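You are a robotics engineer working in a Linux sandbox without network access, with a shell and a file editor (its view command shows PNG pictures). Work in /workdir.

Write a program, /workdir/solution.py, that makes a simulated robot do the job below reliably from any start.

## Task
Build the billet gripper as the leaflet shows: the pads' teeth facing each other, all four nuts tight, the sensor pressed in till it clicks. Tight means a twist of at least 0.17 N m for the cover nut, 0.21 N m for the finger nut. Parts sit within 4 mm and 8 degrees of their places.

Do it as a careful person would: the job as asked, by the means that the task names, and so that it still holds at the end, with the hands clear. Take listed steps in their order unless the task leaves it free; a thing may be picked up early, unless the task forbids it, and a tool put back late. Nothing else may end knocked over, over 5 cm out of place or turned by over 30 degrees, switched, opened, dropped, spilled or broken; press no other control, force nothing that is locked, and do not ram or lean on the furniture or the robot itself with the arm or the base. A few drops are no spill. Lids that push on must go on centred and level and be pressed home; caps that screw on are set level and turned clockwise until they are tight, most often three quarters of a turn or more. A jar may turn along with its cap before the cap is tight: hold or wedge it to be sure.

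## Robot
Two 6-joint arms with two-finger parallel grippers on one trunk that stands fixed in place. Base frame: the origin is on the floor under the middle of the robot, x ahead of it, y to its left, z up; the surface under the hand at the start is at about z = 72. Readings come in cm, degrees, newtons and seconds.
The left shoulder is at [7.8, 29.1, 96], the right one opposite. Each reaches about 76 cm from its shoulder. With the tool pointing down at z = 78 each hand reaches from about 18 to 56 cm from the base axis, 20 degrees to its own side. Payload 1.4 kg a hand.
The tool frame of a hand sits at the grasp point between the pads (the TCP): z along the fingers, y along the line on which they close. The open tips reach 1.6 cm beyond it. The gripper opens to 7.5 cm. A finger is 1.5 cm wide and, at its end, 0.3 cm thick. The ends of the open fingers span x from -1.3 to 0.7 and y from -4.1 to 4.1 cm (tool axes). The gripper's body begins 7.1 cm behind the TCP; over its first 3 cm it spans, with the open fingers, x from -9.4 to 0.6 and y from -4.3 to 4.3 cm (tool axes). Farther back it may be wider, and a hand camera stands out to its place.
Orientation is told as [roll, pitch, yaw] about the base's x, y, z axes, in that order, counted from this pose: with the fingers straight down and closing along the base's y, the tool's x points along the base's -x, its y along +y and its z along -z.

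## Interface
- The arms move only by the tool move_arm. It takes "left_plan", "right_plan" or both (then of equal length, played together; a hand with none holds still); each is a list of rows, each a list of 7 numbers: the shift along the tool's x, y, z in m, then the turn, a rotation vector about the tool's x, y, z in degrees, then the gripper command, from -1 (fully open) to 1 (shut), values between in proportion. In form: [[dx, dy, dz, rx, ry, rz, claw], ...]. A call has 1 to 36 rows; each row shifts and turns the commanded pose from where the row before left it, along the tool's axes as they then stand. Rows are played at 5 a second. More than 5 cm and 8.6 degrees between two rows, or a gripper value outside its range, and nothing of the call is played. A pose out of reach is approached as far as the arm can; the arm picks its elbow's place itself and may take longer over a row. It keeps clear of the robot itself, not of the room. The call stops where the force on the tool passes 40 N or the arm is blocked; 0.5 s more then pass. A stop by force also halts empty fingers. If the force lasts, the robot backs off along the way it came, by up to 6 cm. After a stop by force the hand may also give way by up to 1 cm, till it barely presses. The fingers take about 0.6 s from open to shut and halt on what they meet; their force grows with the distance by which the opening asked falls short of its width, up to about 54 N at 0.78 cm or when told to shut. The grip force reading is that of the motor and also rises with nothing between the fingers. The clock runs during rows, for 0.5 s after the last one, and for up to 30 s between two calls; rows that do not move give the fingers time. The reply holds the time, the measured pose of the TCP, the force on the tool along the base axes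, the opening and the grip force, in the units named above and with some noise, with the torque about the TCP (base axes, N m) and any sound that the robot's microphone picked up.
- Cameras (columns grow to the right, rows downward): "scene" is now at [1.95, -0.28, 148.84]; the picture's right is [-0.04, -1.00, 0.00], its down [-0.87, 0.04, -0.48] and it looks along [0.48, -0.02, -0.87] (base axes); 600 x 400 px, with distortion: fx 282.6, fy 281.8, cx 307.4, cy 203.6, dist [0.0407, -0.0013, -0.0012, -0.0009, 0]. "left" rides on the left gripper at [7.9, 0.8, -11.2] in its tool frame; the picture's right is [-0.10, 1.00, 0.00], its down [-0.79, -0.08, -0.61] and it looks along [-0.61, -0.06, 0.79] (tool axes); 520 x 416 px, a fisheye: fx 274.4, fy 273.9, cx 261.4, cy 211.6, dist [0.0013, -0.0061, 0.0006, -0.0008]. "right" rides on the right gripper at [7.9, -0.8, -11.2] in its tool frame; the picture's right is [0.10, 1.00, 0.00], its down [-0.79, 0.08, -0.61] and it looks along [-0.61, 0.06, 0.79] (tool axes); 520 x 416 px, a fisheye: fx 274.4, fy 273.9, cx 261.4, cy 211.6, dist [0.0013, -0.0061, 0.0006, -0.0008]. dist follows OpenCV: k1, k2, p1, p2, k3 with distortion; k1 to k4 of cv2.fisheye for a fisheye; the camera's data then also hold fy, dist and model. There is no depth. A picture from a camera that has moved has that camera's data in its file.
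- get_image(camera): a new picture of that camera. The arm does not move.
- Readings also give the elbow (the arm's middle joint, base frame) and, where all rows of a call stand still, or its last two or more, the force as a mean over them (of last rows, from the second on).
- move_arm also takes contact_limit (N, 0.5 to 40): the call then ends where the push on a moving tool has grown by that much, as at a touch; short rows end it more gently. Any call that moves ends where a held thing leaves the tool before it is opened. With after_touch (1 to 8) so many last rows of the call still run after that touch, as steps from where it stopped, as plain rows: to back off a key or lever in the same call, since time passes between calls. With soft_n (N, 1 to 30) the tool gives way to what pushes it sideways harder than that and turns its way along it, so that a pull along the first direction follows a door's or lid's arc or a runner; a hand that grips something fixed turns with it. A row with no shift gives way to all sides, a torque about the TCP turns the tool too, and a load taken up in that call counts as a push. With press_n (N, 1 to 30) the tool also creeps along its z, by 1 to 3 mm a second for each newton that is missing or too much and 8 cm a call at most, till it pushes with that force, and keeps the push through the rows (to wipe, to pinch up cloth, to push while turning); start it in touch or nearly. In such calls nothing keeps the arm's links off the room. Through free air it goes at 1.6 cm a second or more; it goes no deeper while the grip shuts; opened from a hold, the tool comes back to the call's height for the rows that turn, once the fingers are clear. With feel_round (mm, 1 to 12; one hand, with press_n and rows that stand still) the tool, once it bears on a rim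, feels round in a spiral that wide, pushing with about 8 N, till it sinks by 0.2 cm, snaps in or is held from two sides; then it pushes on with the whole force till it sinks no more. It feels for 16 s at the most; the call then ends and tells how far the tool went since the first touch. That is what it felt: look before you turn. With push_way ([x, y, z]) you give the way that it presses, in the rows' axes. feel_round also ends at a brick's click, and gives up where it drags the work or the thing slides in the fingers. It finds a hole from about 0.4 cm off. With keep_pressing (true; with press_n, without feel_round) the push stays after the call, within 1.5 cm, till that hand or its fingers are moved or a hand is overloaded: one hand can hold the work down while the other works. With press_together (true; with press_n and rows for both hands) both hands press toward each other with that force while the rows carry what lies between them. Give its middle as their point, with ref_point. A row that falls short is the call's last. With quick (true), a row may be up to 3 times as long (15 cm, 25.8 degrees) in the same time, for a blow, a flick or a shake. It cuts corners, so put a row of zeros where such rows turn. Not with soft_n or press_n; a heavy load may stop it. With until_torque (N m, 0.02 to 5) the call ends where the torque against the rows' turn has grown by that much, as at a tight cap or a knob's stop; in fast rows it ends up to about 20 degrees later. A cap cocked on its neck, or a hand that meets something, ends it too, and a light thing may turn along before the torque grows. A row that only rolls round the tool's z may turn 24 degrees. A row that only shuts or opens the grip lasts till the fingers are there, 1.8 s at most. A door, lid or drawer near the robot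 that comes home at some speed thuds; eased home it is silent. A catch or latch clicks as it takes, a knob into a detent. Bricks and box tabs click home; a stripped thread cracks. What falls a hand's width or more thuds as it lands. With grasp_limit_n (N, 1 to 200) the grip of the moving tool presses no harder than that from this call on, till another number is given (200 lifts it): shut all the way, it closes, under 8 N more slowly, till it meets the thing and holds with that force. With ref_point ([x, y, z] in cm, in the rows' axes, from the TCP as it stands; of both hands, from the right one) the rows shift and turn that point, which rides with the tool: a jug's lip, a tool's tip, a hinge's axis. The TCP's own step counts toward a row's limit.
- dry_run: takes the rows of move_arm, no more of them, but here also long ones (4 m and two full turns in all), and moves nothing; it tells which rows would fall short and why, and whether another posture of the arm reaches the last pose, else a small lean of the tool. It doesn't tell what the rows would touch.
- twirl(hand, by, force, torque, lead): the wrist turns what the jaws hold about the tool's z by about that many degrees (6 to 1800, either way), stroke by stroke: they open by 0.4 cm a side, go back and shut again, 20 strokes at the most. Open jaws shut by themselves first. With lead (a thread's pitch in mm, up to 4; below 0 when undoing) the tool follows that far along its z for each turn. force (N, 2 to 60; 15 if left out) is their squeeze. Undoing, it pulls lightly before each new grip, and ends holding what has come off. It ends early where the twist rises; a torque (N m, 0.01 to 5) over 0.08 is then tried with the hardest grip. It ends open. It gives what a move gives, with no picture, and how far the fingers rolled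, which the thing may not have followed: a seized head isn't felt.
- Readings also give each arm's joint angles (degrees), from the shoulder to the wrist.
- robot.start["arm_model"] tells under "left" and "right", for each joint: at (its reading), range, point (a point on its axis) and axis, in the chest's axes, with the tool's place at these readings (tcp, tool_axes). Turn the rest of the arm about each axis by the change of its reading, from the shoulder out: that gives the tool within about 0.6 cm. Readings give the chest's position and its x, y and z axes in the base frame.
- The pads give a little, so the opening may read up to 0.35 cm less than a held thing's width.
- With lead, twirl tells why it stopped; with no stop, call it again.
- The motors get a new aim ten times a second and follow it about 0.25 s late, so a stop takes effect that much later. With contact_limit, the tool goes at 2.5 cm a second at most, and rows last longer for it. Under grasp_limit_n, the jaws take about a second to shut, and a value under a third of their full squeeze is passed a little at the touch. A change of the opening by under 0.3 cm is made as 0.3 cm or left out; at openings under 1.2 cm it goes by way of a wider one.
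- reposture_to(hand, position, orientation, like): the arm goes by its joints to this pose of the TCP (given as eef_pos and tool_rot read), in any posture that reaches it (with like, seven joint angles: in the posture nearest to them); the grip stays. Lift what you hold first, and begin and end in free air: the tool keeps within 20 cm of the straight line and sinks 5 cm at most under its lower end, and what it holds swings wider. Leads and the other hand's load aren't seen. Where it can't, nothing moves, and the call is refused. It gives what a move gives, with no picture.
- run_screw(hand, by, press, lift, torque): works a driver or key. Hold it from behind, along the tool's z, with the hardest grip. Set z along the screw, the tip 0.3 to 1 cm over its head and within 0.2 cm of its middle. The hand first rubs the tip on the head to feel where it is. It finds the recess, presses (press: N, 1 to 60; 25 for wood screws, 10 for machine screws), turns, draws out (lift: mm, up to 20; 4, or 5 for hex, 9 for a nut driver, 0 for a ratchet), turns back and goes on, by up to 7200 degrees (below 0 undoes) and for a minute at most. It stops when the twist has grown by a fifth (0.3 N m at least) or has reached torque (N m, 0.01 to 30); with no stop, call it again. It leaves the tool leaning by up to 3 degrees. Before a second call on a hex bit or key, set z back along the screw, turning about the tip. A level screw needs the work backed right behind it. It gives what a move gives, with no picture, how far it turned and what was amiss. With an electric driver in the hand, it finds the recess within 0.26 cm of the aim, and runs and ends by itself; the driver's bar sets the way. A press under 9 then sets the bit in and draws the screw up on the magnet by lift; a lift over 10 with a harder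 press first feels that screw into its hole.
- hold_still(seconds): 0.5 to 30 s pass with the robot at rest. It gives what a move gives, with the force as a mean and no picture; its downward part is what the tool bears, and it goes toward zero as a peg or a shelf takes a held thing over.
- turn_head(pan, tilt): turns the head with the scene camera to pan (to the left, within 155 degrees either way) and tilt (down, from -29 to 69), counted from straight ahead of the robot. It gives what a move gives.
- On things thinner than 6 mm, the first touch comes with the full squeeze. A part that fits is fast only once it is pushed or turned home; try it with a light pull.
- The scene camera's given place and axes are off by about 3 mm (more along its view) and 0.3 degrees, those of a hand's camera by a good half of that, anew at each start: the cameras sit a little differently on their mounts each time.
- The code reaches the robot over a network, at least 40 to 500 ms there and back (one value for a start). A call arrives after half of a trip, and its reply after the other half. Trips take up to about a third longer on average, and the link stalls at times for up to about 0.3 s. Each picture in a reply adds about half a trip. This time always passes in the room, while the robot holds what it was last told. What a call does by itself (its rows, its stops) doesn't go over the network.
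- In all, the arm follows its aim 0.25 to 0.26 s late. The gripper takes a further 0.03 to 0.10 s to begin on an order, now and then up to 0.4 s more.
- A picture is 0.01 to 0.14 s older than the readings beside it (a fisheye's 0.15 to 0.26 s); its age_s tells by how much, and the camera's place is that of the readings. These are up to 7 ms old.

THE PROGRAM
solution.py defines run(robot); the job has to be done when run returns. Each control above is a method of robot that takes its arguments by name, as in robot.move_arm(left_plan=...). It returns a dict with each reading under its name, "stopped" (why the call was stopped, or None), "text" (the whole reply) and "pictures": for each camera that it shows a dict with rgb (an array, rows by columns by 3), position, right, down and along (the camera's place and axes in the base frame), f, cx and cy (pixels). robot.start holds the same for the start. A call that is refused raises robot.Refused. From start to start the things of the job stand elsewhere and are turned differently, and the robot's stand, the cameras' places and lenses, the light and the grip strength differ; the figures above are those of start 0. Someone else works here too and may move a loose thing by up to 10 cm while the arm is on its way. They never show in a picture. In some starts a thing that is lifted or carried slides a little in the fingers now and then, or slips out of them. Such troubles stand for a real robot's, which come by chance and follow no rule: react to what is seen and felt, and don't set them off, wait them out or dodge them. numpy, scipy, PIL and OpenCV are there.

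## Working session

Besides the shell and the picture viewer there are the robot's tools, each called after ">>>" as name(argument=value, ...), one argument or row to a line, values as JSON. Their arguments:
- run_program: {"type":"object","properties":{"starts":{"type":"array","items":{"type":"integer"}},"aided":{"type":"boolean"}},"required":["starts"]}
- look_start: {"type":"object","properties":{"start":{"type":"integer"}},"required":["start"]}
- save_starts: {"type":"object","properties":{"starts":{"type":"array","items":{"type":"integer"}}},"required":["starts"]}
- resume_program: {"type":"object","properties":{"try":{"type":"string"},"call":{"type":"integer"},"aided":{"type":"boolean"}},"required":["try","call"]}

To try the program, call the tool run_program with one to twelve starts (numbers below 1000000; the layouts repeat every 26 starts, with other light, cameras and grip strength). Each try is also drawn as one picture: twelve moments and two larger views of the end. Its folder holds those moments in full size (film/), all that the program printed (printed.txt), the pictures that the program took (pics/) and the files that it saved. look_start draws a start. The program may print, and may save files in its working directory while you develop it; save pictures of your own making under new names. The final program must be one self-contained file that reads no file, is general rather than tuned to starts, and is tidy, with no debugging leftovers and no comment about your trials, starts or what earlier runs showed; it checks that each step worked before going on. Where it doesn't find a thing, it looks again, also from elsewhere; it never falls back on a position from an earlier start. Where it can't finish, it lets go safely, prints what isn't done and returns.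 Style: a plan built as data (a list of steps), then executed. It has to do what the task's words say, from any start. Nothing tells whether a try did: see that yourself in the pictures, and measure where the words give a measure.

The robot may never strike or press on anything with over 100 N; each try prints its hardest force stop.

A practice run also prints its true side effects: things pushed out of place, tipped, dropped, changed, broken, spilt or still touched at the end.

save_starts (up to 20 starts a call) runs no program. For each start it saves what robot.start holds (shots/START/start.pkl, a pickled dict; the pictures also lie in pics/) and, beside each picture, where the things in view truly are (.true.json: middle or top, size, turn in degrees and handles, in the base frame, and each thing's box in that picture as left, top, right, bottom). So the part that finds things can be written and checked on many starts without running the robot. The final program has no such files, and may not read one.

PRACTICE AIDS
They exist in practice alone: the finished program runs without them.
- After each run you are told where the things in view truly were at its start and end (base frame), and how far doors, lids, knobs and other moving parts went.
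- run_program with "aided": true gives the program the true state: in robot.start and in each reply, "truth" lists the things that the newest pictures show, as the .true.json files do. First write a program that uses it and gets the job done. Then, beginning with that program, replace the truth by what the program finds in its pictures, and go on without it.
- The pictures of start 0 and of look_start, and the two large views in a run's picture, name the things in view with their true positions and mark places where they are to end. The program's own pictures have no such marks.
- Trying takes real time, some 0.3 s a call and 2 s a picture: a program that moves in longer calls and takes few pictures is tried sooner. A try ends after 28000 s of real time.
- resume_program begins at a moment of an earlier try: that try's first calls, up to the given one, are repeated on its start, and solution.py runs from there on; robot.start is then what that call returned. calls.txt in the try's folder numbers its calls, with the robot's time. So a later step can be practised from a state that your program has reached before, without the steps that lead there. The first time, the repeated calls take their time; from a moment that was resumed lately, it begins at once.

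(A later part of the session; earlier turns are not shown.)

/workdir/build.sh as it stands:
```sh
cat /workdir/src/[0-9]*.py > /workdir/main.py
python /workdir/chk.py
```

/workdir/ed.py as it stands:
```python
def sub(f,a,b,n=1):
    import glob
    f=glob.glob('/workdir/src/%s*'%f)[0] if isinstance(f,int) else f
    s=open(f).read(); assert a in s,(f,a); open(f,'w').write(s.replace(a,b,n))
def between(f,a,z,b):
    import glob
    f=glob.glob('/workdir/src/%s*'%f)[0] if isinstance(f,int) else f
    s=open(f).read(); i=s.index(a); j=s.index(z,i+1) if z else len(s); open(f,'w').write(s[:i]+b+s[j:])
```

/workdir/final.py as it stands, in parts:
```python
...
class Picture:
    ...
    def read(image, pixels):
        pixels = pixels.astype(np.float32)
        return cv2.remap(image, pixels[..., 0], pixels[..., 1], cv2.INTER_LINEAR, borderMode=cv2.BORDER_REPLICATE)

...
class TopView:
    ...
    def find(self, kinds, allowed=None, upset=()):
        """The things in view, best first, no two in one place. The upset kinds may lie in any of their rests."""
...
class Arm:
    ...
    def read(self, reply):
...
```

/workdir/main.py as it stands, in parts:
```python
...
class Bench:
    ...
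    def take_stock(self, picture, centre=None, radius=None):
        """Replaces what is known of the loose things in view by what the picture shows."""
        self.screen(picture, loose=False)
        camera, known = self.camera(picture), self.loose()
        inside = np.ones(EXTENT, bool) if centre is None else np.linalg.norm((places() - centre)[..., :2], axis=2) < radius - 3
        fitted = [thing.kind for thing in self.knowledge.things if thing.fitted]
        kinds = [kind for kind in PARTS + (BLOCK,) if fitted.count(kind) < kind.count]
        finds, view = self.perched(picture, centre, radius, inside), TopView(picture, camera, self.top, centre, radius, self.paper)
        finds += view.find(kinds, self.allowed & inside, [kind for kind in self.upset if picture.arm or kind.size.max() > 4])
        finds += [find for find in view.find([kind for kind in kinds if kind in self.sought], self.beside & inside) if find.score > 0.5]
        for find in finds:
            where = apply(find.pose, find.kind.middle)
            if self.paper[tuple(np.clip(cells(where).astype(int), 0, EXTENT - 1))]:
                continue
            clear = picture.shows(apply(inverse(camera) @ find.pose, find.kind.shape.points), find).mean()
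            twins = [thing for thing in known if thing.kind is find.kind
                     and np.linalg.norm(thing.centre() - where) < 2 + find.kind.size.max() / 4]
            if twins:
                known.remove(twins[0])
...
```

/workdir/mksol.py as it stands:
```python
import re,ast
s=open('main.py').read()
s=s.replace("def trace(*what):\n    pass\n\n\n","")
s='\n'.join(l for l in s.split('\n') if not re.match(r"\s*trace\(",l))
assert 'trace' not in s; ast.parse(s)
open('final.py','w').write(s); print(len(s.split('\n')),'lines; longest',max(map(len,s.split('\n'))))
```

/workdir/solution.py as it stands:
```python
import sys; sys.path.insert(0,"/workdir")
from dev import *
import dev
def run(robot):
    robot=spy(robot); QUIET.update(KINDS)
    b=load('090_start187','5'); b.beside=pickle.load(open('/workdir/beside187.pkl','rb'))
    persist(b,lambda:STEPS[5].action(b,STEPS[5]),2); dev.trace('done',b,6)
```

>>> resume_program(
  try="090_start187",
  call=404,
  aided=true,
)

```text
start 187: the program ran to its end; ended at 1253 s after 193 calls; force stops 0; side effects: none; picture: runs/091_start187/film.png
truly, at the start (base frame, cm): wedge piston middle [44.1, 23.0, 75.4], turned -108.0 degrees; cover plate middle [58.5, 39.3, 72.5], turned 75.0 degrees; jaw slider middle [39.7, 6.8, 74.8], turned -98.0 degrees; gripper finger middle [45.5, 36.7, 72.8], turned -114.0 degrees; toothed pad middle [42.0, -2.3, 72.8], turned -177.0 degrees; jaw slider middle [70.3, -15.4, 74.8], turned -15.0 degrees; gripper finger middle [35.0, 40.4, 72.8], turned -173.0 degrees; toothed pad middle [41.6, -27.0, 72.8], turned -25.0 degrees; cover nut middle [36.0, 21.4, 72.7], turned -93.0 degrees; finger nut middle [63.2, -4.0, 72.7], turned -171.0 degrees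; cover nut middle [47.5, -28.0, 72.7], turned 21.0 degrees; finger nut middle [38.0, -14.9, 72.7], turned -60.0 degrees; jaw sensor middle [45.9, 6.4, 72.8], turned -135.0 degrees; short billet middle [44.8, -42.5, 73.6], turned -87.0 degrees; short billet middle [44.8, -51.0, 73.6], turned -94.0 degrees; short billet middle [57.8, -42.5, 73.6], turned 88.0 degrees
truly, at the end (base frame, cm): wedge piston middle [55.9, 14.0, 78.2], turned -112.0 degrees; cover plate middle [55.9, 14.0, 79.1], turned -90.0 degrees; jaw slider middle [55.9, 17.9, 79.4], turned -90.0 degrees; toothed pad middle [42.0, -2.3, 72.8], turned -177.0 degrees; jaw slider middle [55.9, 9.9, 79.4], turned 90.0 degrees; toothed pad middle [41.6, -27.0, 72.8], turned -25.0 degrees; cover nut middle [55.8, 22.6, 80.3], turned -73.0 degrees; finger nut middle [63.2, -4.0, 72.7], turned -171.0 degrees; cover nut middle [55.8, 5.4, 80.3], turned 47.0 degrees; finger nut middle [38.0, -14.9, 72.7], turned -60.0 degrees; jaw sensor middle [34.0, -3.9, 72.8], turned -150.0 degrees; leaflet middle [82.4, 17.0, 85.3], turned -100.0 degrees; short billet middle [44.8, -51.0, 73.6], turned -94.0 degrees; short billet middle [44.8, -42.5, 73.6], turned -87.0 degrees; short billet middle [57.8, -51.0, 73.6], turned -92.0 degrees

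#544 stroke -64.58 0.7 2.26 0.15 [-0.07, 0.04, 0.08] [-0.05  0.    0.  ]
#545 stroke -79.58 0.66 2.26 0.2 [-0.03, 0.08, 0.11] [-0.01  0.04  0.  ]
#547 stroke -83.58 0.65 2.23 0.19 [-0.06, 0.14, 0.1] [-0.01  0.07  0.  ]
#548 stroke -87.58 0.64 2.23 0.1 [-0.06, 0.07, 0.03] [-0.04  0.06 -0.  ]
#549 stroke -90.0 0.63 2.23 0.09 [0.06, -0.01, 0.1] [-0.07  0.01  0.02]
#552 start [-0.08 -0.02  0.  ]
#554 stroke 31 0.62 2.26 0.1 [0.14, 0.11, 0.11] [-0.15 -0.13 -0.09]
#555 stroke 27 0.61 2.26 0.05 [0.09, 0.09, 0.02] [-0.14 -0.1  -0.07]
#556 stroke 23 0.6 2.26 0.09 [0.14, 0.08, 0.09] [-0.14 -0.08 -0.08]
#558 stroke 8 0.55 2.26 0.06 [-0.07, -0.04, -0.02] [-0.11  0.08 -0.04]
#559 stroke -7 0.51 2.26 0.08 [0.01, 0.12, 0.06] [-0.16 -0.   -0.09]
#560 stroke -22 0.47 2.26 0.13 [-0.14, -0.02, 0.1] [-0.12  0.07 -0.03]
#561 stroke -37 0.43 2.26 0.13 [-0.1, 0.1, 0.11] [-0.13  0.14 -0.06]
#562 stroke -52 0.39 2.26 0.1 [-0.05, 0.01, 0.06] [-0.09  0.17 -0.02]
#563 stroke -67 0.35 2.26 0.05 [-0.06, -0.1, 0.03] [-0.06  0.18 -0.01]
#564 stroke -82 0.3 2.23 0.1 [-0.04, -0.11, 0.08] [-0.03  0.18 -0.02]
#565 stroke -90 0.28 2.23 0.1 [0.08, 0.04, 0.09] [-0.05  0.19 -0.04]
#568 start [ 0.05  0.   -0.04]
#570 stroke 20 0.24 2.26 0.11 [0.16, 0.1, 0.1] [-0.07 -0.07 -0.09]
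#571 stroke 5 0.2 2.26 0.12 [-0.08, 0.04, 0.11] [-0.07 -0.04 -0.01]
#572 stroke -10 0.16 2.26 0.06 [0.04, 0.07, 0.07] [-0.1  -0.   -0.07]
#573 stroke -25 0.12 2.26 0.03 [0.01, 0.12, -0.03] [-0.05  0.12 -0.04]
#574 stroke -40 0.07 2.26 0.03 [-0.11, -0.1, 0.0] [-0.06  0.05  0.01]
#575 stroke -55 0.03 2.26 0.11 [-0.11, 0.02, 0.05] [-0.03  0.14 -0.04]
#576 stroke -70 0 2.26 0.13 [-0.11, 0.04, 0.04] [-0.03  0.13 -0.04]
#577 stroke -85 0 2.26 0.24 [0.07, -0.05, 0.14] [-0.05  0.1  -0.03]
#579 stroke -89 0 2.23 0.21 [-0.04, 0.11, 0.08] [-0.03  0.18 -0.02]
#580 stroke -90 0 2.23 0.15 [0.08, 0.09, 0.13] [-0.07  0.11 -0.07]
#583 start [-0.1   0.02  0.02]
#585 stroke 31 0 2.23 0.1 [0.02, -0.07, 0.0] [-0.09 -0.09  0.05]
#586 stroke 27 0 2.23 0.19 [0.0, 0.05, 0.16] [-0.15 -0.1  -0.02]
#587 stroke 23 0 2.23 0.18 [0.14, 0.12, 0.2] [-0.15 -0.1  -0.04]
#588 stroke 19 0 2.23 0.16 [0.04, -0.01, 0.12] [-0.13 -0.07 -0.  ]
#589 stroke 15 0 2.23 0.2 [0.0, 0.06, 0.14] [-0.13 -0.07 -0.  ]
#591 stroke 0 0 2.26 0.46 [0.08, 0.04, 0.44] [-0.18 -0.03  0.04]
#593 stroke -4 0 2.23 0.44 [0.01, 0.03, 0.37] [-0.18 -0.01  0.03]
== saved 6 at call 597 time 1252.2 real 734
   TRUE cover nut [55.8, 22.6, 80.3] -73.0 0
   TRUE cover nut [55.8, 5.4, 80.3] 47.0 0
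```

```bash
cd /workdir; cat t61.txt; grep -n "search\|carry\|Trouble" runs/091_start187/printed.txt | head
```

```text
090_start177 11545 [('cover', np.float64(0.43), array([ 39., -48.])), ('cover', np.float64(0.37), array([ 32., -55.])), ('cover', np.float64(0.35), array([ 62., -48.]))]
090_start178 10895 [('cover', np.float64(0.47), array([ 34., -38.])), ('cover', np.float64(0.43), array([ 26., -45.])), ('cover', np.float64(0.38), array([ 56., -38.]))]
090_start179 10084 [('cover', np.float64(0.45), array([ 34., -33.])), ('cover', np.float64(0.42), array([ 26., -40.])), ('cover', np.float64(0.37), array([ 65., -33.]))]
090_start180 11343 [('cover', np.float64(0.44), array([ 34., -43.])), ('cover', np.float64(0.37), array([ 53., -43.])), ('cover', np.float64(0.36), array([ 27., -50.]))]
090_start181 6537 []
090_start182 11263 [('cover', np.float64(0.43), array([ 34., -48.])), ('cover', np.float64(0.35), array([ 49., -48.]))]
090_start183 11467 [('cover', np.float64(0.43), array([ 34., -43.])), ('cover', np.float64(0.38), array([ 53., -43.])), ('cover', np.float64(0.31), array([ 27., -50.]))]
090_start184 10003 [('cover', np.float64(0.44), array([ 34., -38.])), ('cover', np.float64(0.43), array([ 26., -45.])), ('cover', np.float64(0.36), array([ 53., -38.]))]
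090_start185 11264 [('cover', np.float64(0.44), array([ 39., -43.])), ('cover', np.float64(0.44), array([ 31., -50.]))]
090_start186 11610 [('cover', np.float64(0.42), array([ 39., -52.])), ('cover', np.float64(0.38), array([ 31., -60.])), ('cover', np.float64(0.36), array([ 64., -52.]))]
090_start197 10714 [('cover', np.float64(0.43), array([ 34., -33.])), ('cover', np.float64(0.42), array([ 26., -40.]))]
088_start165 11681 [('cover', np.float64(0.46), array([ 38., -43.])), ('cover', np.float64(0.45), array([ 31., -50.])), ('cover', np.float64(0.37), array([ 62., -43.]))]
088_start166 9053 [('cover', np.float64(0.37), array([-10., -61.])), ('cover', np.float64(0.31), array([  0., -61.]))]
088_start167 10890 [('cover', np.float64(0.37), array([ 54., -53.])), ('cover', np.float64(0.37), array([ 34., -53.]))]
088_start168 10652 [('cover', np.float64(0.39), array([ 27., -45.])), ('cover', np.float64(0.36), array([ 34., -38.])), ('cover', np.float64(0.36), array([ 60., -38.]))]
1:#408 carry cover nut right 0.99 final Grip(point=(0, 0, 1.05), across=0, width=2.4, cost=0, skew=0, short=0, endwise=False) 40.0 40.0
3:#412 carry cover nut none
4:#417 carry cover nut right 0.99 final Grip(point=(0, 0, 1.05), across=0, width=2.4, cost=0, skew=0, short=0, endwise=False) 40.0 40.0
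```

View /workdir/v.png

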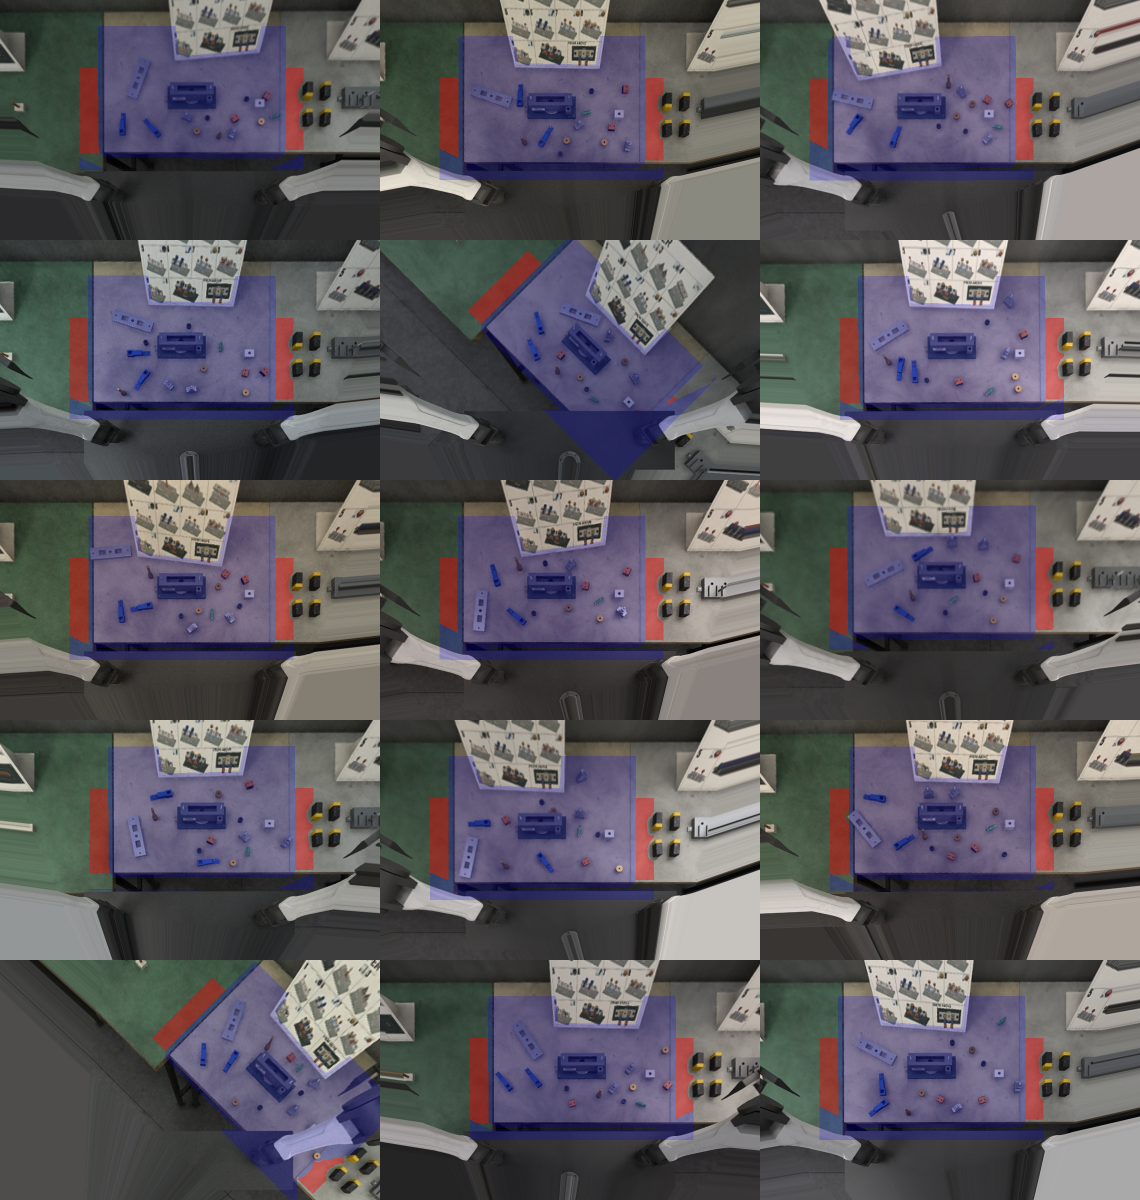

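```bash
cd /workdir && cat > e1.py <<'EOF'
from ed import *
sub(6,"""        finds += [find for find in view.find([kind for kind in kinds if kind in self.sought], self.beside & inside) if find.score > 0.5]
""","""        strays = view.find([kind for kind in kinds if kind in self.sought], self.beside & inside)
        finds += [find for find in strays if find.score > 0.55]
""")
EOF
python e1.py && sh build.sh && python mksol.py && cp final.py final_092.py && cp -r src src_092 && cp final.py solution.py && python -c "import ast;ast.parse(open('solution.py').read())" && grep -n "trace\|open(\|import " solution.py | head -20; python -m pyflakes solution.py 2>/dev/null | head; wc -l solution.py
```

```text
2676 lines; longest 146
7:import time
8:from collections import namedtuple
9:from itertools import product
11:import cv2
12:import numpy as np
13:from scipy.spatial import ConvexHull
14:from scipy.spatial.transform import Rotation
2675 solution.py
```

>>> run_program(
  starts=[188,189,190,191,192,193,194,195,196,198,199,200],
)

```text
start 188: the program ran to its end; ended at 2792 s after 1234 calls; force stops 0; side effects: none; picture: runs/092_start188/film.png
truly, at the start (base frame, cm): wedge piston middle [29.7, 28.1, 75.4], turned -68.0 degrees; cover plate middle [55.7, 34.0, 72.5], turned 0.0 degrees; jaw slider middle [64.3, 2.8, 74.8], turned 179.0 degrees; gripper finger middle [37.4, 46.5, 72.8], turned -103.0 degrees; toothed pad middle [57.2, -10.6, 72.8], turned 14.0 degrees; jaw slider middle [38.2, -23.3, 74.8], turned 104.0 degrees; gripper finger middle [40.0, 21.6, 72.8], turned 168.0 degrees; toothed pad middle [53.9, -17.3, 72.8], turned 80.0 degrees; cover nut middle [38.8, -13.4, 72.7], turned -64.0 degrees; finger nut middle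 [29.0, 16.9, 72.7], turned -70.0 degrees; cover nut middle [60.7, -26.9, 72.7], turned 1.0 degrees; finger nut middle [35.4, -5.3, 72.7], turned -33.0 degrees; jaw sensor middle [75.6, -15.6, 72.8], turned -17.0 degrees; short billet middle [39.8, -47.5, 73.6], turned -87.0 degrees; short billet middle [39.8, -56.0, 73.6], turned -94.0 degrees; short billet middle [52.8, -47.5, 73.6], turned 88.0 degrees
truly, at the end (base frame, cm): wedge piston middle [50.8, 8.9, 78.2], turned -59.0 degrees; cover plate middle [50.9, 9.0, 79.1], turned -90.0 degrees; gripper finger middle [46.9, 13.1, 80.4], turned -90.0 degrees; toothed pad middle [43.1, 5.4, 80.9], turned 89.0 degrees; gripper finger middle [46.8, 5.0, 80.4], turned -90.0 degrees; toothed pad middle [43.2, 12.7, 80.9], turned -91.0 degrees; cover nut middle [50.8, 17.6, 80.3], turned 6.0 degrees; finger nut middle [50.7, 5.1, 81.9], turned -34.0 degrees; cover nut middle [50.8, 0.4, 80.3], turned 35.0 degrees; finger nut middle [50.7, 13.1, 81.9], turned 40.0 degrees; jaw sensor middle [46.7, 0.8, 78.8], turned -76.0 degrees; short billet middle [39.8, -56.0, 73.6], turned -94.0 degrees; short billet middle [39.8, -47.5, 73.6], turned -87.0 degrees; short billet middle [52.8, -56.0, 73.6], turned -92.0 degrees; short billet middle [52.8, -47.5, 73.6], turned 88.0 degrees
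Done: piston.
Trouble: the left hand does not get down to its place.
Done: left slider.
Done: right slider.
Done: cover.
Done: left cover nut.
Done: right cover nut.
Done: left finger.
Done: right finger.
Done: left finger nut.
Done: right finger nut.
Done: left pad.
Done: right pad.
Trouble: a straight move is out of reach.
Trouble: a straight move is out of reach.
Trouble: a straight move is out of reach.
Done: sensor.
Done: check of the left pad.
Done: check of the right pad.

start 189: the program ran to its end; ended at 2151 s after 1102 calls; force stops 0; side effects: none; picture: runs/092_start189/film.png
truly, at the start (base frame, cm): wedge piston middle [58.7, 17.6, 75.4], turned 70.0 degrees; cover plate middle [66.2, 28.8, 72.5], turned 7.0 degrees; jaw slider middle [28.7, -2.4, 74.8], turned -13.0 degrees; gripper finger middle [32.7, 32.0, 72.8], turned -15.0 degrees; toothed pad middle [64.1, -7.2, 72.8], turned -105.0 degrees; jaw slider middle [37.2, -30.6, 74.8], turned 157.0 degrees; gripper finger middle [39.1, -8.0, 72.8], turned 33.0 degrees; toothed pad middle [59.5, -18.4, 72.8], turned -101.0 degrees; cover nut middle [44.5, -16.7, 72.7], turned 113.0 degrees; finger nut middle [33.4, -37.0, 72.7], turned 146.0 degrees; cover nut middle [51.8, -16.9, 72.7], turned -15.0 degrees; finger nut middle [52.5, -28.8, 72.7], turned -169.0 degrees; jaw sensor middle [37.9, -23.3, 72.8], turned -143.0 degrees
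truly, at the end (base frame, cm): wedge piston middle [50.9, -1.0, 78.2], turned 55.0 degrees; cover plate middle [50.8, -1.0, 79.1], turned -90.0 degrees; gripper finger middle [46.8, 3.0, 80.4], turned -91.0 degrees; toothed pad middle [43.1, -4.6, 80.9], turned 89.0 degrees; jaw slider middle [50.8, -5.0, 79.4], turned 90.0 degrees; gripper finger middle [46.8, -5.0, 80.4], turned -90.0 degrees; toothed pad middle [43.1, 2.6, 80.9], turned -92.0 degrees; cover nut middle [50.8, 7.6, 80.3], turned 129.0 degrees; finger nut middle [50.7, -5.0, 81.9], turned -161.0 degrees; cover nut middle [50.8, -9.6, 80.3], turned 6.0 degrees; finger nut middle [50.7, 2.9, 81.9], turned -146.0 degrees; jaw sensor middle [46.7, -9.2, 78.8], turned 104.0 degrees; short billet middle [39.8, -57.5, 73.6], turned -87.0 degrees; short billet middle [39.8, -66.0, 73.6], turned -94.0 degrees; short billet middle [52.8, -57.5, 73.6], turned 88.0 degrees; short billet middle [52.8, -66.0, 73.6], turned -92.0 degrees
Done: piston.
Done: left slider.
Done: right slider.
Done: cover.
Done: left cover nut.
Done: right cover nut.
Trouble: the left hand was stopped on its way: stopped in row 5 (left hand): the held thing left the tool; the commanded pose is now the measured one.
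Done: left finger.
Done: right finger.
Done: left finger nut.
Done: right finger nut.
Done: left pad.
Done: right pad.
Done: sensor.
Done: check of the left pad.
Done: check of the right pad.

start 190: the program ran to its end; ended at 2151 s after 1185 calls; force stops 0; side effects: none; picture: runs/092_start190/film.png
truly, at the start (base frame, cm): wedge piston middle [44.9, 16.3, 75.4], turned -136.0 degrees; cover plate middle [60.7, 52.6, 72.5], turned -89.0 degrees; jaw slider middle [61.9, -15.4, 74.8], turned 58.0 degrees; gripper finger middle [50.7, 50.2, 72.8], turned 13.0 degrees; toothed pad middle [43.2, 0.3, 72.8], turned -119.0 degrees; jaw slider middle [62.6, -22.0, 74.8], turned -148.0 degrees; gripper finger middle [42.8, 34.2, 72.8], turned -165.0 degrees; toothed pad middle [55.3, -12.4, 72.8], turned 29.0 degrees; cover nut middle [68.2, -1.4, 72.7], turned -164.0 degrees; finger nut middle [36.4, -6.8, 72.7], turned 14.0 degrees; cover nut middle [66.6, 22.7, 72.7], turned 149.0 degrees; finger nut middle [46.3, -14.5, 72.7], turned -152.0 degrees; jaw sensor middle [37.6, -16.9, 72.8], turned 50.0 degrees; short billet middle [44.8, -42.5, 73.6], turned -87.0 degrees; short billet middle [44.8, -51.0, 73.6], turned -94.0 degrees; short billet middle [57.8, -42.5, 73.6], turned 88.0 degrees
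truly, at the end (base frame, cm): wedge piston middle [55.8, 14.0, 78.2], turned -131.0 degrees; cover plate middle [55.8, 14.0, 79.1], turned -90.0 degrees; jaw slider middle [55.8, 10.0, 79.4], turned 89.0 degrees; gripper finger middle [51.8, 10.0, 80.4], turned -91.0 degrees; toothed pad middle [48.1, 17.5, 80.9], turned -92.0 degrees; gripper finger middle [51.8, 18.0, 80.4], turned -89.0 degrees; toothed pad middle [48.2, 10.5, 80.9], turned 89.0 degrees; cover nut middle [55.8, 5.4, 80.3], turned -169.0 degrees; finger nut middle [55.7, 18.0, 81.9], turned 62.0 degrees; cover nut middle [55.8, 22.6, 80.3], turned 157.0 degrees; finger nut middle [55.7, 10.0, 81.9], turned -119.0 degrees; jaw sensor middle [51.7, 5.8, 78.8], turned 104.0 degrees; short billet middle [44.8, -51.0, 73.6], turned -94.0 degrees; short billet middle [44.8, -42.5, 73.6], turned -87.0 degrees; short billet middle [57.8, -51.0, 73.6], turned -92.0 degrees
Done: piston.
Done: left slider.
Trouble: the left hand was stopped on its way: stopped in row 5 (left hand): the held thing left the tool; the commanded pose is now the measured one.
Trouble: the left hand was stopped on its way: stopped in row 8 (left hand): the held thing left the tool; the commanded pose is now the measured one.
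Done: right slider.
Done: cover.
Done: left cover nut.
Done: right cover nut.
Done: left finger.
Done: right finger.
Done: left finger nut.
Done: right finger nut.
Done: left pad.
Done: right pad.
Done: sensor.
Done: check of the left pad.
Done: check of the right pad.

start 191: the program ran to its end; ended at 2382 s after 1211 calls; force stops 0; side effects: none; picture: runs/092_start191/film.png
truly, at the start (base frame, cm): wedge piston middle [46.3, 12.5, 75.4], turned -45.0 degrees; cover plate middle [50.4, 42.4, 72.5], turned 39.0 degrees; jaw slider middle [67.0, 10.4, 74.8], turned -88.0 degrees; gripper finger middle [65.9, 37.6, 72.8], turned 170.0 degrees; toothed pad middle [40.6, -12.5, 72.8], turned 139.0 degrees; jaw slider middle [67.2, -2.3, 74.8], turned -53.0 degrees; gripper finger middle [43.9, 22.7, 72.8], turned 33.0 degrees; toothed pad middle [36.6, -0.6, 72.8], turned -25.0 degrees; cover nut middle [37.4, -26.8, 72.7], turned -143.0 degrees; finger nut middle [45.6, -3.6, 72.7], turned 130.0 degrees; cover nut middle [40.5, 9.0, 72.7], turned -101.0 degrees; finger nut middle [58.4, -22.6, 72.7], turned 84.0 degrees; jaw sensor middle [50.6, -20.2, 72.8], turned 29.0 degrees; short billet middle [44.8, -52.5, 73.6], turned -87.0 degrees; short billet middle [44.8, -61.0, 73.6], turned -94.0 degrees; short billet middle [57.8, -52.5, 73.6], turned 88.0 degrees
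truly, at the end (base frame, cm): wedge piston middle [55.9, 3.9, 78.2], turned -48.0 degrees; cover plate middle [55.8, 4.0, 79.1], turned -90.0 degrees; jaw slider middle [55.8, 0.0, 79.4], turned -91.0 degrees; gripper finger middle [51.8, 0.0, 80.4], turned -90.0 degrees; toothed pad middle [48.1, 0.4, 80.9], turned 89.0 degrees; jaw slider middle [55.8, 7.9, 79.4], turned -91.0 degrees; gripper finger middle [51.8, 8.0, 80.4], turned -91.0 degrees; toothed pad middle [48.1, 7.7, 80.9], turned -92.0 degrees; cover nut middle [55.8, -4.6, 80.3], turned -123.0 degrees; finger nut middle [55.7, 7.9, 81.9], turned 123.0 degrees; cover nut middle [55.8, 12.6, 80.3], turned -81.0 degrees; finger nut middle [55.7, 0.0, 81.9], turned 101.0 degrees; jaw sensor middle [51.7, -4.2, 78.8], turned 104.0 degrees; short billet middle [44.8, -52.5, 73.6], turned -87.0 degrees; short billet middle [44.8, -61.0, 73.6], turned -94.0 degrees; short billet middle [57.8, -52.5, 73.6], turned 88.0 degrees
Done: piston.
Done: left slider.
Done: right slider.
Done: cover.
Done: left cover nut.
Done: right cover nut.
Done: left finger.
Done: right finger.
Done: left finger nut.
Done: right finger nut.
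Done: left pad.
Done: right pad.
Done: sensor.
Done: check of the left pad.
Done: check of the right pad.

start 192: the program ran to its end; ended at 1972 s after 940 calls; force stops 0; side effects: none; picture: runs/092_start192/film.png
truly, at the start (base frame, cm): wedge piston middle [60.6, -38.4, 75.4], turned 41.0 degrees; cover plate middle [74.1, -22.0, 72.5], turned -20.0 degrees; jaw slider middle [42.2, -60.9, 74.8], turned 66.0 degrees; gripper finger middle [57.6, -6.9, 72.8], turned 87.0 degrees; toothed pad middle [15.9, -49.2, 72.8], turned 105.0 degrees; jaw slider middle [29.4, -50.7, 74.8], turned -46.0 degrees; gripper finger middle [53.7, -20.4, 72.8], turned -122.0 degrees; toothed pad middle [55.4, -50.1, 72.8], turned -52.0 degrees; cover nut middle [37.9, -55.0, 72.7], turned -150.0 degrees; finger nut middle [33.4, -22.6, 72.7], turned 18.0 degrees; cover nut middle [30.8, -34.7, 72.7], turned 82.0 degrees; finger nut middle [6.9, -62.4, 72.7], turned 44.0 degrees; jaw sensor middle [50.5, -54.6, 72.8], turned 53.0 degrees
truly, at the end (base frame, cm): wedge piston middle [45.8, -40.1, 78.2], turned 35.0 degrees; cover plate middle [45.9, -40.2, 79.1], turned 45.0 degrees; jaw slider middle [48.7, -37.3, 79.4], turned 45.0 degrees; gripper finger middle [40.2, -40.1, 80.4], turned -136.0 degrees; toothed pad middle [37.9, -37.2, 80.9], turned 43.0 degrees; jaw slider middle [42.9, -43.0, 79.4], turned 44.0 degrees; gripper finger middle [45.9, -34.5, 80.4], turned -136.0 degrees; toothed pad middle [43.0, -32.1, 80.9], turned -137.0 degrees; cover nut middle [51.9, -34.1, 80.3], turned -78.0 degrees; finger nut middle [48.6, -37.2, 81.9], turned 44.0 degrees; cover nut middle [39.7, -46.2, 80.3], turned 140.0 degrees; finger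 nut middle [42.9, -43.0, 81.9], turned 178.0 degrees; jaw sensor middle [37.1, -43.1, 78.8], turned 81.0 degrees; short billet middle [-1.9, -72.3, 73.6], turned -132.0 degrees; short billet middle [7.3, -81.5, 73.6], turned 43.0 degrees
Done: piston.
Done: left slider.
Done: right slider.
Done: cover.
Done: left cover nut.
Done: right cover nut.
Done: left finger.
Done: right finger.
Done: left finger nut.
Done: right finger nut.
Done: left pad.
Done: right pad.
Done: sensor.
Done: check of the left pad.
Done: check of the right pad.

start 193: the program ran to its end; ended at 2468 s after 1137 calls; force stops 0; side effects: none; picture: runs/092_start193/film.png
truly, at the start (base frame, cm): wedge piston middle [36.9, -14.4, 75.4], turned -85.0 degrees; cover plate middle [64.2, 20.9, 72.5], turned 34.0 degrees; jaw slider middle [40.1, -21.3, 74.8], turned -37.0 degrees; gripper finger middle [44.1, 32.6, 72.8], turned 129.0 degrees; toothed pad middle [33.0, -1.4, 72.8], turned 18.0 degrees; jaw slider middle [49.7, -29.7, 74.8], turned 136.0 degrees; gripper finger middle [45.9, 18.1, 72.8], turned 129.0 degrees; toothed pad middle [41.6, -48.2, 72.8], turned -134.0 degrees; cover nut middle [40.3, 1.5, 72.7], turned 42.0 degrees; finger nut middle [40.7, -31.1, 72.7], turned -177.0 degrees; cover nut middle [33.9, -26.7, 72.7], turned 84.0 degrees; finger nut middle [58.9, -46.9, 72.7], turned -23.0 degrees; jaw sensor middle [32.6, -35.2, 72.8], turned 156.0 degrees
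truly, at the end (base frame, cm): wedge piston middle [50.8, -6.0, 78.2], turned -78.0 degrees; cover plate middle [50.8, -6.0, 79.1], turned -90.0 degrees; jaw slider middle [50.8, -2.1, 79.4], turned -91.0 degrees; gripper finger middle [46.8, -2.1, 80.4], turned -91.0 degrees; toothed pad middle [43.1, -2.4, 80.9], turned -92.0 degrees; gripper finger middle [46.8, -9.9, 80.4], turned -90.0 degrees; toothed pad middle [43.1, -9.5, 80.9], turned 90.0 degrees; cover nut middle [50.8, 2.6, 80.3], turned 53.0 degrees; finger nut middle [50.7, -2.1, 81.9], turned -135.0 degrees; cover nut middle [50.8, -14.6, 80.3], turned 143.0 degrees; finger nut middle [50.7, -9.8, 81.9], turned 41.0 degrees; jaw sensor middle [46.7, -14.2, 78.8], turned 101.0 degrees; short billet middle [39.8, -62.5, 73.6], turned -87.0 degrees; short billet middle [39.8, -71.0, 73.6], turned -94.0 degrees; short billet middle [52.8, -62.5, 73.6], turned 88.0 degrees; short billet middle [52.8, -71.0, 73.6], turned -92.0 degrees
Done: piston.
Done: left slider.
Done: right slider.
Done: cover.
Done: left cover nut.
Done: right cover nut.
Done: left finger.
Done: right finger.
Done: left finger nut.
Trouble: the right hand was stopped on its way: stopped in row 9 (right hand): the held thing left the tool; the commanded pose is now the measured one.
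Done: right finger nut.
Trouble: the right hand was stopped on its way: stopped in row 6 (right hand): the held thing left the tool; the commanded pose is now the measured one.
Done: left pad.
Done: right pad.
Done: sensor.
Done: check of the left pad.
Done: check of the right pad.

start 194: the program ran to its end; ended at 2429 s after 1209 calls; force stops 0; side effects: none; picture: runs/092_start194/film.png
truly, at the start (base frame, cm): wedge piston middle [28.1, 20.4, 75.4], turned -90.0 degrees; cover plate middle [58.9, 36.3, 72.5], turned -118.0 degrees; jaw slider middle [30.2, -3.4, 74.8], turned 121.0 degrees; gripper finger middle [30.6, 35.5, 72.8], turned -143.0 degrees; toothed pad middle [34.9, 4.6, 72.8], turned -30.0 degrees; jaw slider middle [40.6, -33.2, 74.8], turned 178.0 degrees; gripper finger middle [42.4, 33.5, 72.8], turned 96.0 degrees; toothed pad middle [34.4, -16.1, 72.8], turned 20.0 degrees; cover nut middle [62.7, -1.3, 72.7], turned 81.0 degrees; finger nut middle [37.8, 13.8, 72.7], turned 166.0 degrees; cover nut middle [52.3, -16.7, 72.7], turned -122.0 degrees; finger nut middle [58.9, -11.1, 72.7], turned 164.0 degrees; jaw sensor middle [73.4, -26.0, 72.8], turned 46.0 degrees; short billet middle [39.8, -47.5, 73.6], turned -87.0 degrees; short billet middle [39.8, -56.0, 73.6], turned -94.0 degrees; short billet middle [52.8, -47.5, 73.6], turned 88.0 degrees
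truly, at the end (base frame, cm): wedge piston middle [50.8, 9.0, 78.2], turned -65.0 degrees; cover plate middle [50.8, 9.0, 79.1], turned 90.0 degrees; gripper finger middle [46.8, 13.0, 80.4], turned -91.0 degrees; toothed pad middle [43.1, 12.7, 80.9], turned -91.0 degrees; gripper finger middle [46.8, 5.1, 80.4], turned -91.0 degrees; toothed pad middle [43.1, 5.6, 80.9], turned 88.0 degrees; cover nut middle [50.8, 0.4, 80.3], turned 77.0 degrees; finger nut middle [50.7, 13.0, 81.9], turned -170.0 degrees; cover nut middle [50.8, 17.6, 80.3], turned -100.0 degrees; finger nut middle [50.7, 5.0, 81.9], turned -134.0 degrees; jaw sensor middle [46.7, 0.8, 78.8], turned 105.0 degrees; short billet middle [39.8, -56.0, 73.6], turned -94.0 degrees; short billet middle [39.8, -47.5, 73.6], turned -87.0 degrees; short billet middle [52.8, -56.0, 73.6], turned -92.0 degrees; short billet middle [52.8, -47.5, 73.6], turned 88.0 degrees
Done: piston.
Done: left slider.
Trouble: the right hand was stopped on its way: stopped in row 4 (right hand): the held thing left the tool; the commanded pose is now the measured one.
Trouble: the slider has slipped out of the hand.
Done: right slider.
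Done: cover.
Trouble: the left hand was stopped: stopped in row 12 (left hand): the held thing left the tool; the commanded pose is now the measured one.
Done: left cover nut.
Done: right cover nut.
Done: left finger.
Done: right finger.
Done: left finger nut.
Trouble: the right hand was stopped on its way: stopped in row 7 (right hand): the held thing left the tool; the commanded pose is now the measured one.
Done: right finger nut.
Done: left pad.
Done: right pad.
Done: sensor.
Done: check of the left pad.
Done: check of the right pad.

start 195: the program ran to its end; ended at 2259 s after 995 calls; force stops 0; side effects: none; picture: runs/092_start195/film.png
truly, at the start (base frame, cm): wedge piston middle [43.7, 28.4, 75.4], turned -3.0 degrees; cover plate middle [48.7, 50.3, 72.5], turned -65.0 degrees; jaw slider middle [57.4, -14.0, 74.8], turned 21.0 degrees; gripper finger middle [35.1, 12.5, 72.8], turned 73.0 degrees; toothed pad middle [34.7, -11.3, 72.8], turned -45.0 degrees; jaw slider middle [62.1, -26.2, 74.8], turned 46.0 degrees; gripper finger middle [36.7, 35.2, 72.8], turned 164.0 degrees; toothed pad middle [40.3, -18.6, 72.8], turned -34.0 degrees; cover nut middle [38.1, -29.4, 72.7], turned 89.0 degrees; finger nut middle [38.4, -4.3, 72.7], turned -40.0 degrees; cover nut middle [28.0, -20.2, 72.7], turned -166.0 degrees; finger nut middle [29.5, -25.8, 72.7], turned 69.0 degrees; jaw sensor middle [45.7, -4.3, 72.8], turned 3.0 degrees; short billet middle [39.8, -42.5, 73.6], turned -87.0 degrees; short billet middle [39.8, -51.0, 73.6], turned -94.0 degrees; short billet middle [52.8, -42.5, 73.6], turned 88.0 degrees
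truly, at the end (base frame, cm): wedge piston middle [50.9, 14.0, 78.2], turned -18.0 degrees; cover plate middle [50.8, 14.1, 79.1], turned 90.0 degrees; jaw slider middle [50.8, 18.0, 79.4], turned 91.0 degrees; gripper finger middle [46.8, 10.1, 80.4], turned -88.0 degrees; toothed pad middle [43.1, 17.5, 80.9], turned -92.0 degrees; gripper finger middle [46.8, 17.9, 80.4], turned -89.0 degrees; toothed pad middle [43.1, 10.4, 80.9], turned 90.0 degrees; cover nut middle [50.8, 5.4, 80.3], turned 106.0 degrees; finger nut middle [50.7, 18.0, 81.9], turned 48.0 degrees; cover nut middle [50.8, 22.6, 80.3], turned -97.0 degrees; finger nut middle [50.7, 10.3, 81.9], turned 115.0 degrees; jaw sensor middle [46.7, 5.8, 78.8], turned 106.0 degrees; short billet middle [39.8, -51.0, 73.6], turned -94.0 degrees; short billet middle [39.8, -42.5, 73.6], turned -87.0 degrees; short billet middle [52.8, -51.0, 73.6], turned -92.0 degrees; short billet middle [52.8, -42.5, 73.6], turned 88.0 degrees
Done: piston.
Done: left slider.
Done: right slider.
Done: cover.
Done: left cover nut.
Done: right cover nut.
Done: left finger.
Done: right finger.
Done: left finger nut.
Done: right finger nut.
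Done: left pad.
Done: right pad.
Done: sensor.
Done: check of the left pad.
Done: check of the right pad.

start 196: the program ran to its end; ended at 2457 s after 1140 calls; force stops 0; side effects: none; picture: runs/092_start196/film.png
truly, at the start (base frame, cm): wedge piston middle [35.3, 29.8, 75.4], turned 116.0 degrees; cover plate middle [55.4, 40.1, 72.5], turned 73.0 degrees; jaw slider middle [37.4, -0.2, 74.8], turned 6.0 degrees; gripper finger middle [39.3, 52.6, 72.8], turned 109.0 degrees; toothed pad middle [39.4, -27.0, 72.8], turned -115.0 degrees; jaw slider middle [54.2, -10.5, 74.8], turned -53.0 degrees; gripper finger middle [63.6, 21.3, 72.8], turned 32.0 degrees; toothed pad middle [29.5, 13.8, 72.8], turned 60.0 degrees; cover nut middle [36.9, 16.9, 72.7], turned -40.0 degrees; finger nut middle [40.1, -11.9, 72.7], turned -132.0 degrees; cover nut middle [64.0, -16.3, 72.7], turned 154.0 degrees; finger nut middle [62.8, -2.7, 72.7], turned 98.0 degrees; jaw sensor middle [40.5, 7.8, 72.8], turned -55.0 degrees; short billet middle [39.8, -42.5, 73.6], turned -87.0 degrees; short billet middle [39.8, -51.0, 73.6], turned -94.0 degrees; short billet middle [52.8, -42.5, 73.6], turned 88.0 degrees
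truly, at the end (base frame, cm): wedge piston middle [50.8, 14.0, 78.2], turned 101.0 degrees; cover plate middle [50.7, 14.1, 79.1], turned -90.0 degrees; jaw slider middle [50.8, 17.9, 79.4], turned 91.0 degrees; gripper finger middle [46.8, 17.9, 80.4], turned -90.0 degrees; toothed pad middle [43.1, 10.6, 80.9], turned 88.0 degrees; jaw slider middle [50.8, 10.0, 79.4], turned -91.0 degrees; gripper finger middle [46.8, 10.1, 80.4], turned -91.0 degrees; toothed pad middle [43.1, 17.4, 80.9], turned -91.0 degrees; cover nut middle [50.8, 22.6, 80.3], turned 18.0 degrees; finger nut middle [50.7, 17.9, 81.9], turned -70.0 degrees; cover nut middle [50.8, 5.4, 80.3], turned 171.0 degrees; finger nut middle [50.7, 10.0, 81.9], turned 113.0 degrees; jaw sensor middle [46.7, 5.8, 78.8], turned 107.0 degrees; short billet middle [39.8, -51.0, 73.6], turned -94.0 degrees; short billet middle [39.8, -42.5, 73.6], turned -87.0 degrees; short billet middle [52.8, -51.0, 73.6], turned -92.0 degrees
Done: piston.
Done: left slider.
Done: right slider.
Done: cover.
Done: left cover nut.
Done: right cover nut.
Done: left finger.
Done: right finger.
Done: left finger nut.
Done: right finger nut.
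Done: left pad.
Done: right pad.
Done: sensor.
Done: check of the left pad.
Done: check of the right pad.

start 198: the program ran to its end; ended at 2310 s after 1079 calls; force stops 0; side effects: none; picture: runs/092_start198/film.png
truly, at the start (base frame, cm): wedge piston middle [52.3, -17.0, 75.4], turned 143.0 degrees; cover plate middle [75.2, -12.7, 72.5], turned 9.0 degrees; jaw slider middle [17.2, -57.7, 74.8], turned 42.0 degrees; gripper finger middle [64.2, 3.9, 72.8], turned -145.0 degrees; toothed pad middle [41.9, -58.7, 72.8], turned -70.0 degrees; jaw slider middle [59.6, -42.5, 74.8], turned -138.0 degrees; gripper finger middle [59.5, -5.8, 72.8], turned -125.0 degrees; toothed pad middle [21.5, -40.6, 72.8], turned 89.0 degrees; cover nut middle [31.4, -35.2, 72.7], turned -50.0 degrees; finger nut middle [48.3, -53.4, 72.7], turned 92.0 degrees; cover nut middle [41.6, -48.2, 72.7], turned 95.0 degrees; finger nut middle [31.0, -60.8, 72.7], turned 155.0 degrees; jaw sensor middle [34.4, -41.6, 72.8], turned -115.0 degrees; short billet middle [5.2, -65.3, 73.6], turned -132.0 degrees; short billet middle [14.4, -74.5, 73.6], turned 43.0 degrees; short billet middle [-0.8, -71.3, 73.6], turned -139.0 degrees
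truly, at the end (base frame, cm): wedge piston middle [52.9, -33.1, 78.2], turned 131.0 degrees; cover plate middle [52.9, -33.1, 79.1], turned 45.0 degrees; gripper finger middle [47.3, -33.1, 80.4], turned -136.0 degrees; toothed pad middle [50.0, -25.0, 80.9], turned -137.0 degrees; jaw slider middle [50.1, -35.9, 79.4], turned -136.0 degrees; gripper finger middle [52.9, -27.5, 80.4], turned -137.0 degrees; toothed pad middle [45.0, -30.1, 80.9], turned 43.0 degrees; cover nut middle [46.8, -39.2, 80.3], turned 9.0 degrees; finger nut middle [50.0, -35.8, 81.9], turned 150.0 degrees; cover nut middle [59.0, -27.0, 80.3], turned 124.0 degrees; finger nut middle [55.6, -30.3, 81.9], turned -144.0 degrees; jaw sensor middle [44.2, -36.0, 78.8], turned 59.0 degrees; short billet middle [5.2, -65.3, 73.6], turned -132.0 degrees; short billet middle [14.4, -74.5, 73.6], turned 43.0 degrees; short billet middle [-0.8, -71.3, 73.6], turned -139.0 degrees; short billet middle [8.4, -80.5, 73.6], turned -137.0 degrees
Done: piston.
Done: left slider.
Done: right slider.
Done: cover.
Done: left cover nut.
Done: right cover nut.
Done: left finger.
Done: right finger.
Done: left finger nut.
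Done: right finger nut.
Done: left pad.
Done: right pad.
Done: sensor.
Done: check of the left pad.
Done: check of the right pad.

start 199: the program ran to its end; ended at 2083 s after 1015 calls; force stops 1, the hardest at 40 N; side effects: none; picture: runs/092_start199/film.png
truly, at the start (base frame, cm): wedge piston middle [60.7, 2.0, 75.4], turned 76.0 degrees; cover plate middle [57.0, 32.7, 72.5], turned -70.0 degrees; jaw slider middle [48.7, -16.7, 74.8], turned -62.0 degrees; gripper finger middle [37.1, 42.2, 72.8], turned -161.0 degrees; toothed pad middle [32.8, -32.9, 72.8], turned -107.0 degrees; jaw slider middle [35.0, -18.1, 74.8], turned -121.0 degrees; gripper finger middle [39.3, 25.6, 72.8], turned -68.0 degrees; toothed pad middle [63.2, 16.8, 72.8], turned 13.0 degrees; cover nut middle [37.2, 12.5, 72.7], turned -8.0 degrees; finger nut middle [54.8, -14.4, 72.7], turned -39.0 degrees; cover nut middle [62.1, -3.2, 72.7], turned -41.0 degrees; finger nut middle [38.5, -28.7, 72.7], turned -77.0 degrees; jaw sensor middle [58.6, -8.3, 72.8], turned -76.0 degrees; short billet middle [39.8, -47.5, 73.6], turned -87.0 degrees
truly, at the end (base frame, cm): wedge piston middle [50.9, 8.9, 78.2], turned 76.0 degrees; cover plate middle [50.9, 9.0, 79.1], turned -90.0 degrees; jaw slider middle [50.8, 5.1, 79.4], turned -90.0 degrees; gripper finger middle [46.9, 5.1, 80.4], turned -91.0 degrees; toothed pad middle [43.2, 12.6, 80.9], turned -91.0 degrees; gripper finger middle [46.8, 13.0, 80.4], turned -90.0 degrees; toothed pad middle [43.2, 5.6, 80.9], turned 89.0 degrees; cover nut middle [50.8, 17.6, 80.3], turned 58.0 degrees; finger nut middle [50.7, 13.1, 81.9], turned -26.0 degrees; cover nut middle [50.8, 0.4, 80.3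], turned -32.0 degrees; finger nut middle [50.7, 5.1, 81.9], turned -61.0 degrees; jaw sensor middle [46.7, 0.8, 78.8], turned 108.0 degrees; short billet middle [39.8, -56.0, 73.6], turned -94.0 degrees; short billet middle [39.8, -47.5, 73.6], turned -87.0 degrees; short billet middle [52.8, -56.0, 73.6], turned -92.0 degrees; short billet middle [52.8, -47.5, 73.6], turned 88.0 degrees
Done: piston.
Done: left slider.
Done: right slider.
Done: cover.
Done: left cover nut.
Done: right cover nut.
Done: left finger.
Done: right finger.
Done: left finger nut.
Done: right finger nut.
Done: left pad.
Done: right pad.
Done: sensor.
Done: check of the left pad.
Done: check of the right pad.

start 200: the program ran to its end; ended at 2438 s after 1449 calls; force stops 1, the hardest at 40 N; side effects: none; picture: runs/092_start200/film.png
truly, at the start (base frame, cm): wedge piston middle [46.8, 6.6, 75.4], turned -66.0 degrees; cover plate middle [53.6, 30.9, 72.5], turned 45.0 degrees; jaw slider middle [50.4, -28.5, 74.8], turned -124.0 degrees; gripper finger middle [42.2, -3.1, 72.8], turned -48.0 degrees; toothed pad middle [49.0, -19.0, 72.8], turned 64.0 degrees; jaw slider middle [39.7, -36.6, 74.8], turned 18.0 degrees; gripper finger middle [40.5, 13.6, 72.8], turned 172.0 degrees; toothed pad middle [63.3, -39.5, 72.8], turned 107.0 degrees; cover nut middle [48.0, -37.0, 72.7], turned 65.0 degrees; finger nut middle [53.6, -2.3, 72.7], turned 55.0 degrees; cover nut middle [70.2, -12.4, 72.7], turned -66.0 degrees; finger nut middle [38.8, -20.8, 72.7], turned -69.0 degrees; jaw sensor middle [45.0, -12.7, 72.8], turned 107.0 degrees
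truly, at the end (base frame, cm): wedge piston middle [60.9, -1.0, 78.2], turned -66.0 degrees; cover plate middle [60.8, -1.0, 79.1], turned 90.0 degrees; jaw slider middle [60.8, 3.1, 79.4], turned -91.0 degrees; gripper finger middle [56.8, -5.0, 80.4], turned -90.0 degrees; toothed pad middle [53.1, -4.6, 80.9], turned 89.0 degrees; jaw slider middle [60.8, -5.0, 79.4], turned 89.0 degrees; gripper finger middle [56.8, 3.0, 80.4], turned -89.0 degrees; toothed pad middle [53.1, 2.5, 80.9], turned -91.0 degrees; cover nut middle [60.8, -9.6, 80.3], turned 79.0 degrees; finger nut middle [60.7, 3.1, 81.9], turned 101.0 degrees; cover nut middle [60.8, 7.6, 80.3], turned -57.0 degrees; finger nut middle [60.7, -5.0, 81.9], turned -71.0 degrees; jaw sensor middle [56.7, -9.2, 78.8], turned 103.0 degrees; short billet middle [49.8, -57.5, 73.6], turned -87.0 degrees; short billet middle [49.8, -66.0, 73.6], turned -94.0 degrees
Done: piston.
Done: left slider.
Done: right slider.
Done: cover.
Done: left cover nut.
Done: right cover nut.
Done: left finger.
Done: right finger.
Done: left finger nut.
Done: right finger nut.
Done: left pad.
Done: right pad.
Done: sensor.
Done: check of the left pad.
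Done: check of the right pad.
```

```bash
cd /workdir; for s in 199 200; do echo == $s; grep -n -i "force\|stop" runs/092_start$s/calls.txt | cut -c1-260 | head -8; done; head -3 runs/092_start199/calls.txt | cut -c1-200; ls runs/092_start199
```

```text
== 199
== 200
1 0.5 s get_image
2 1.6 s reposture_to
3 2.1 s get_image
calls.txt
film
film.png
pics
printed.txt
solution.py
```

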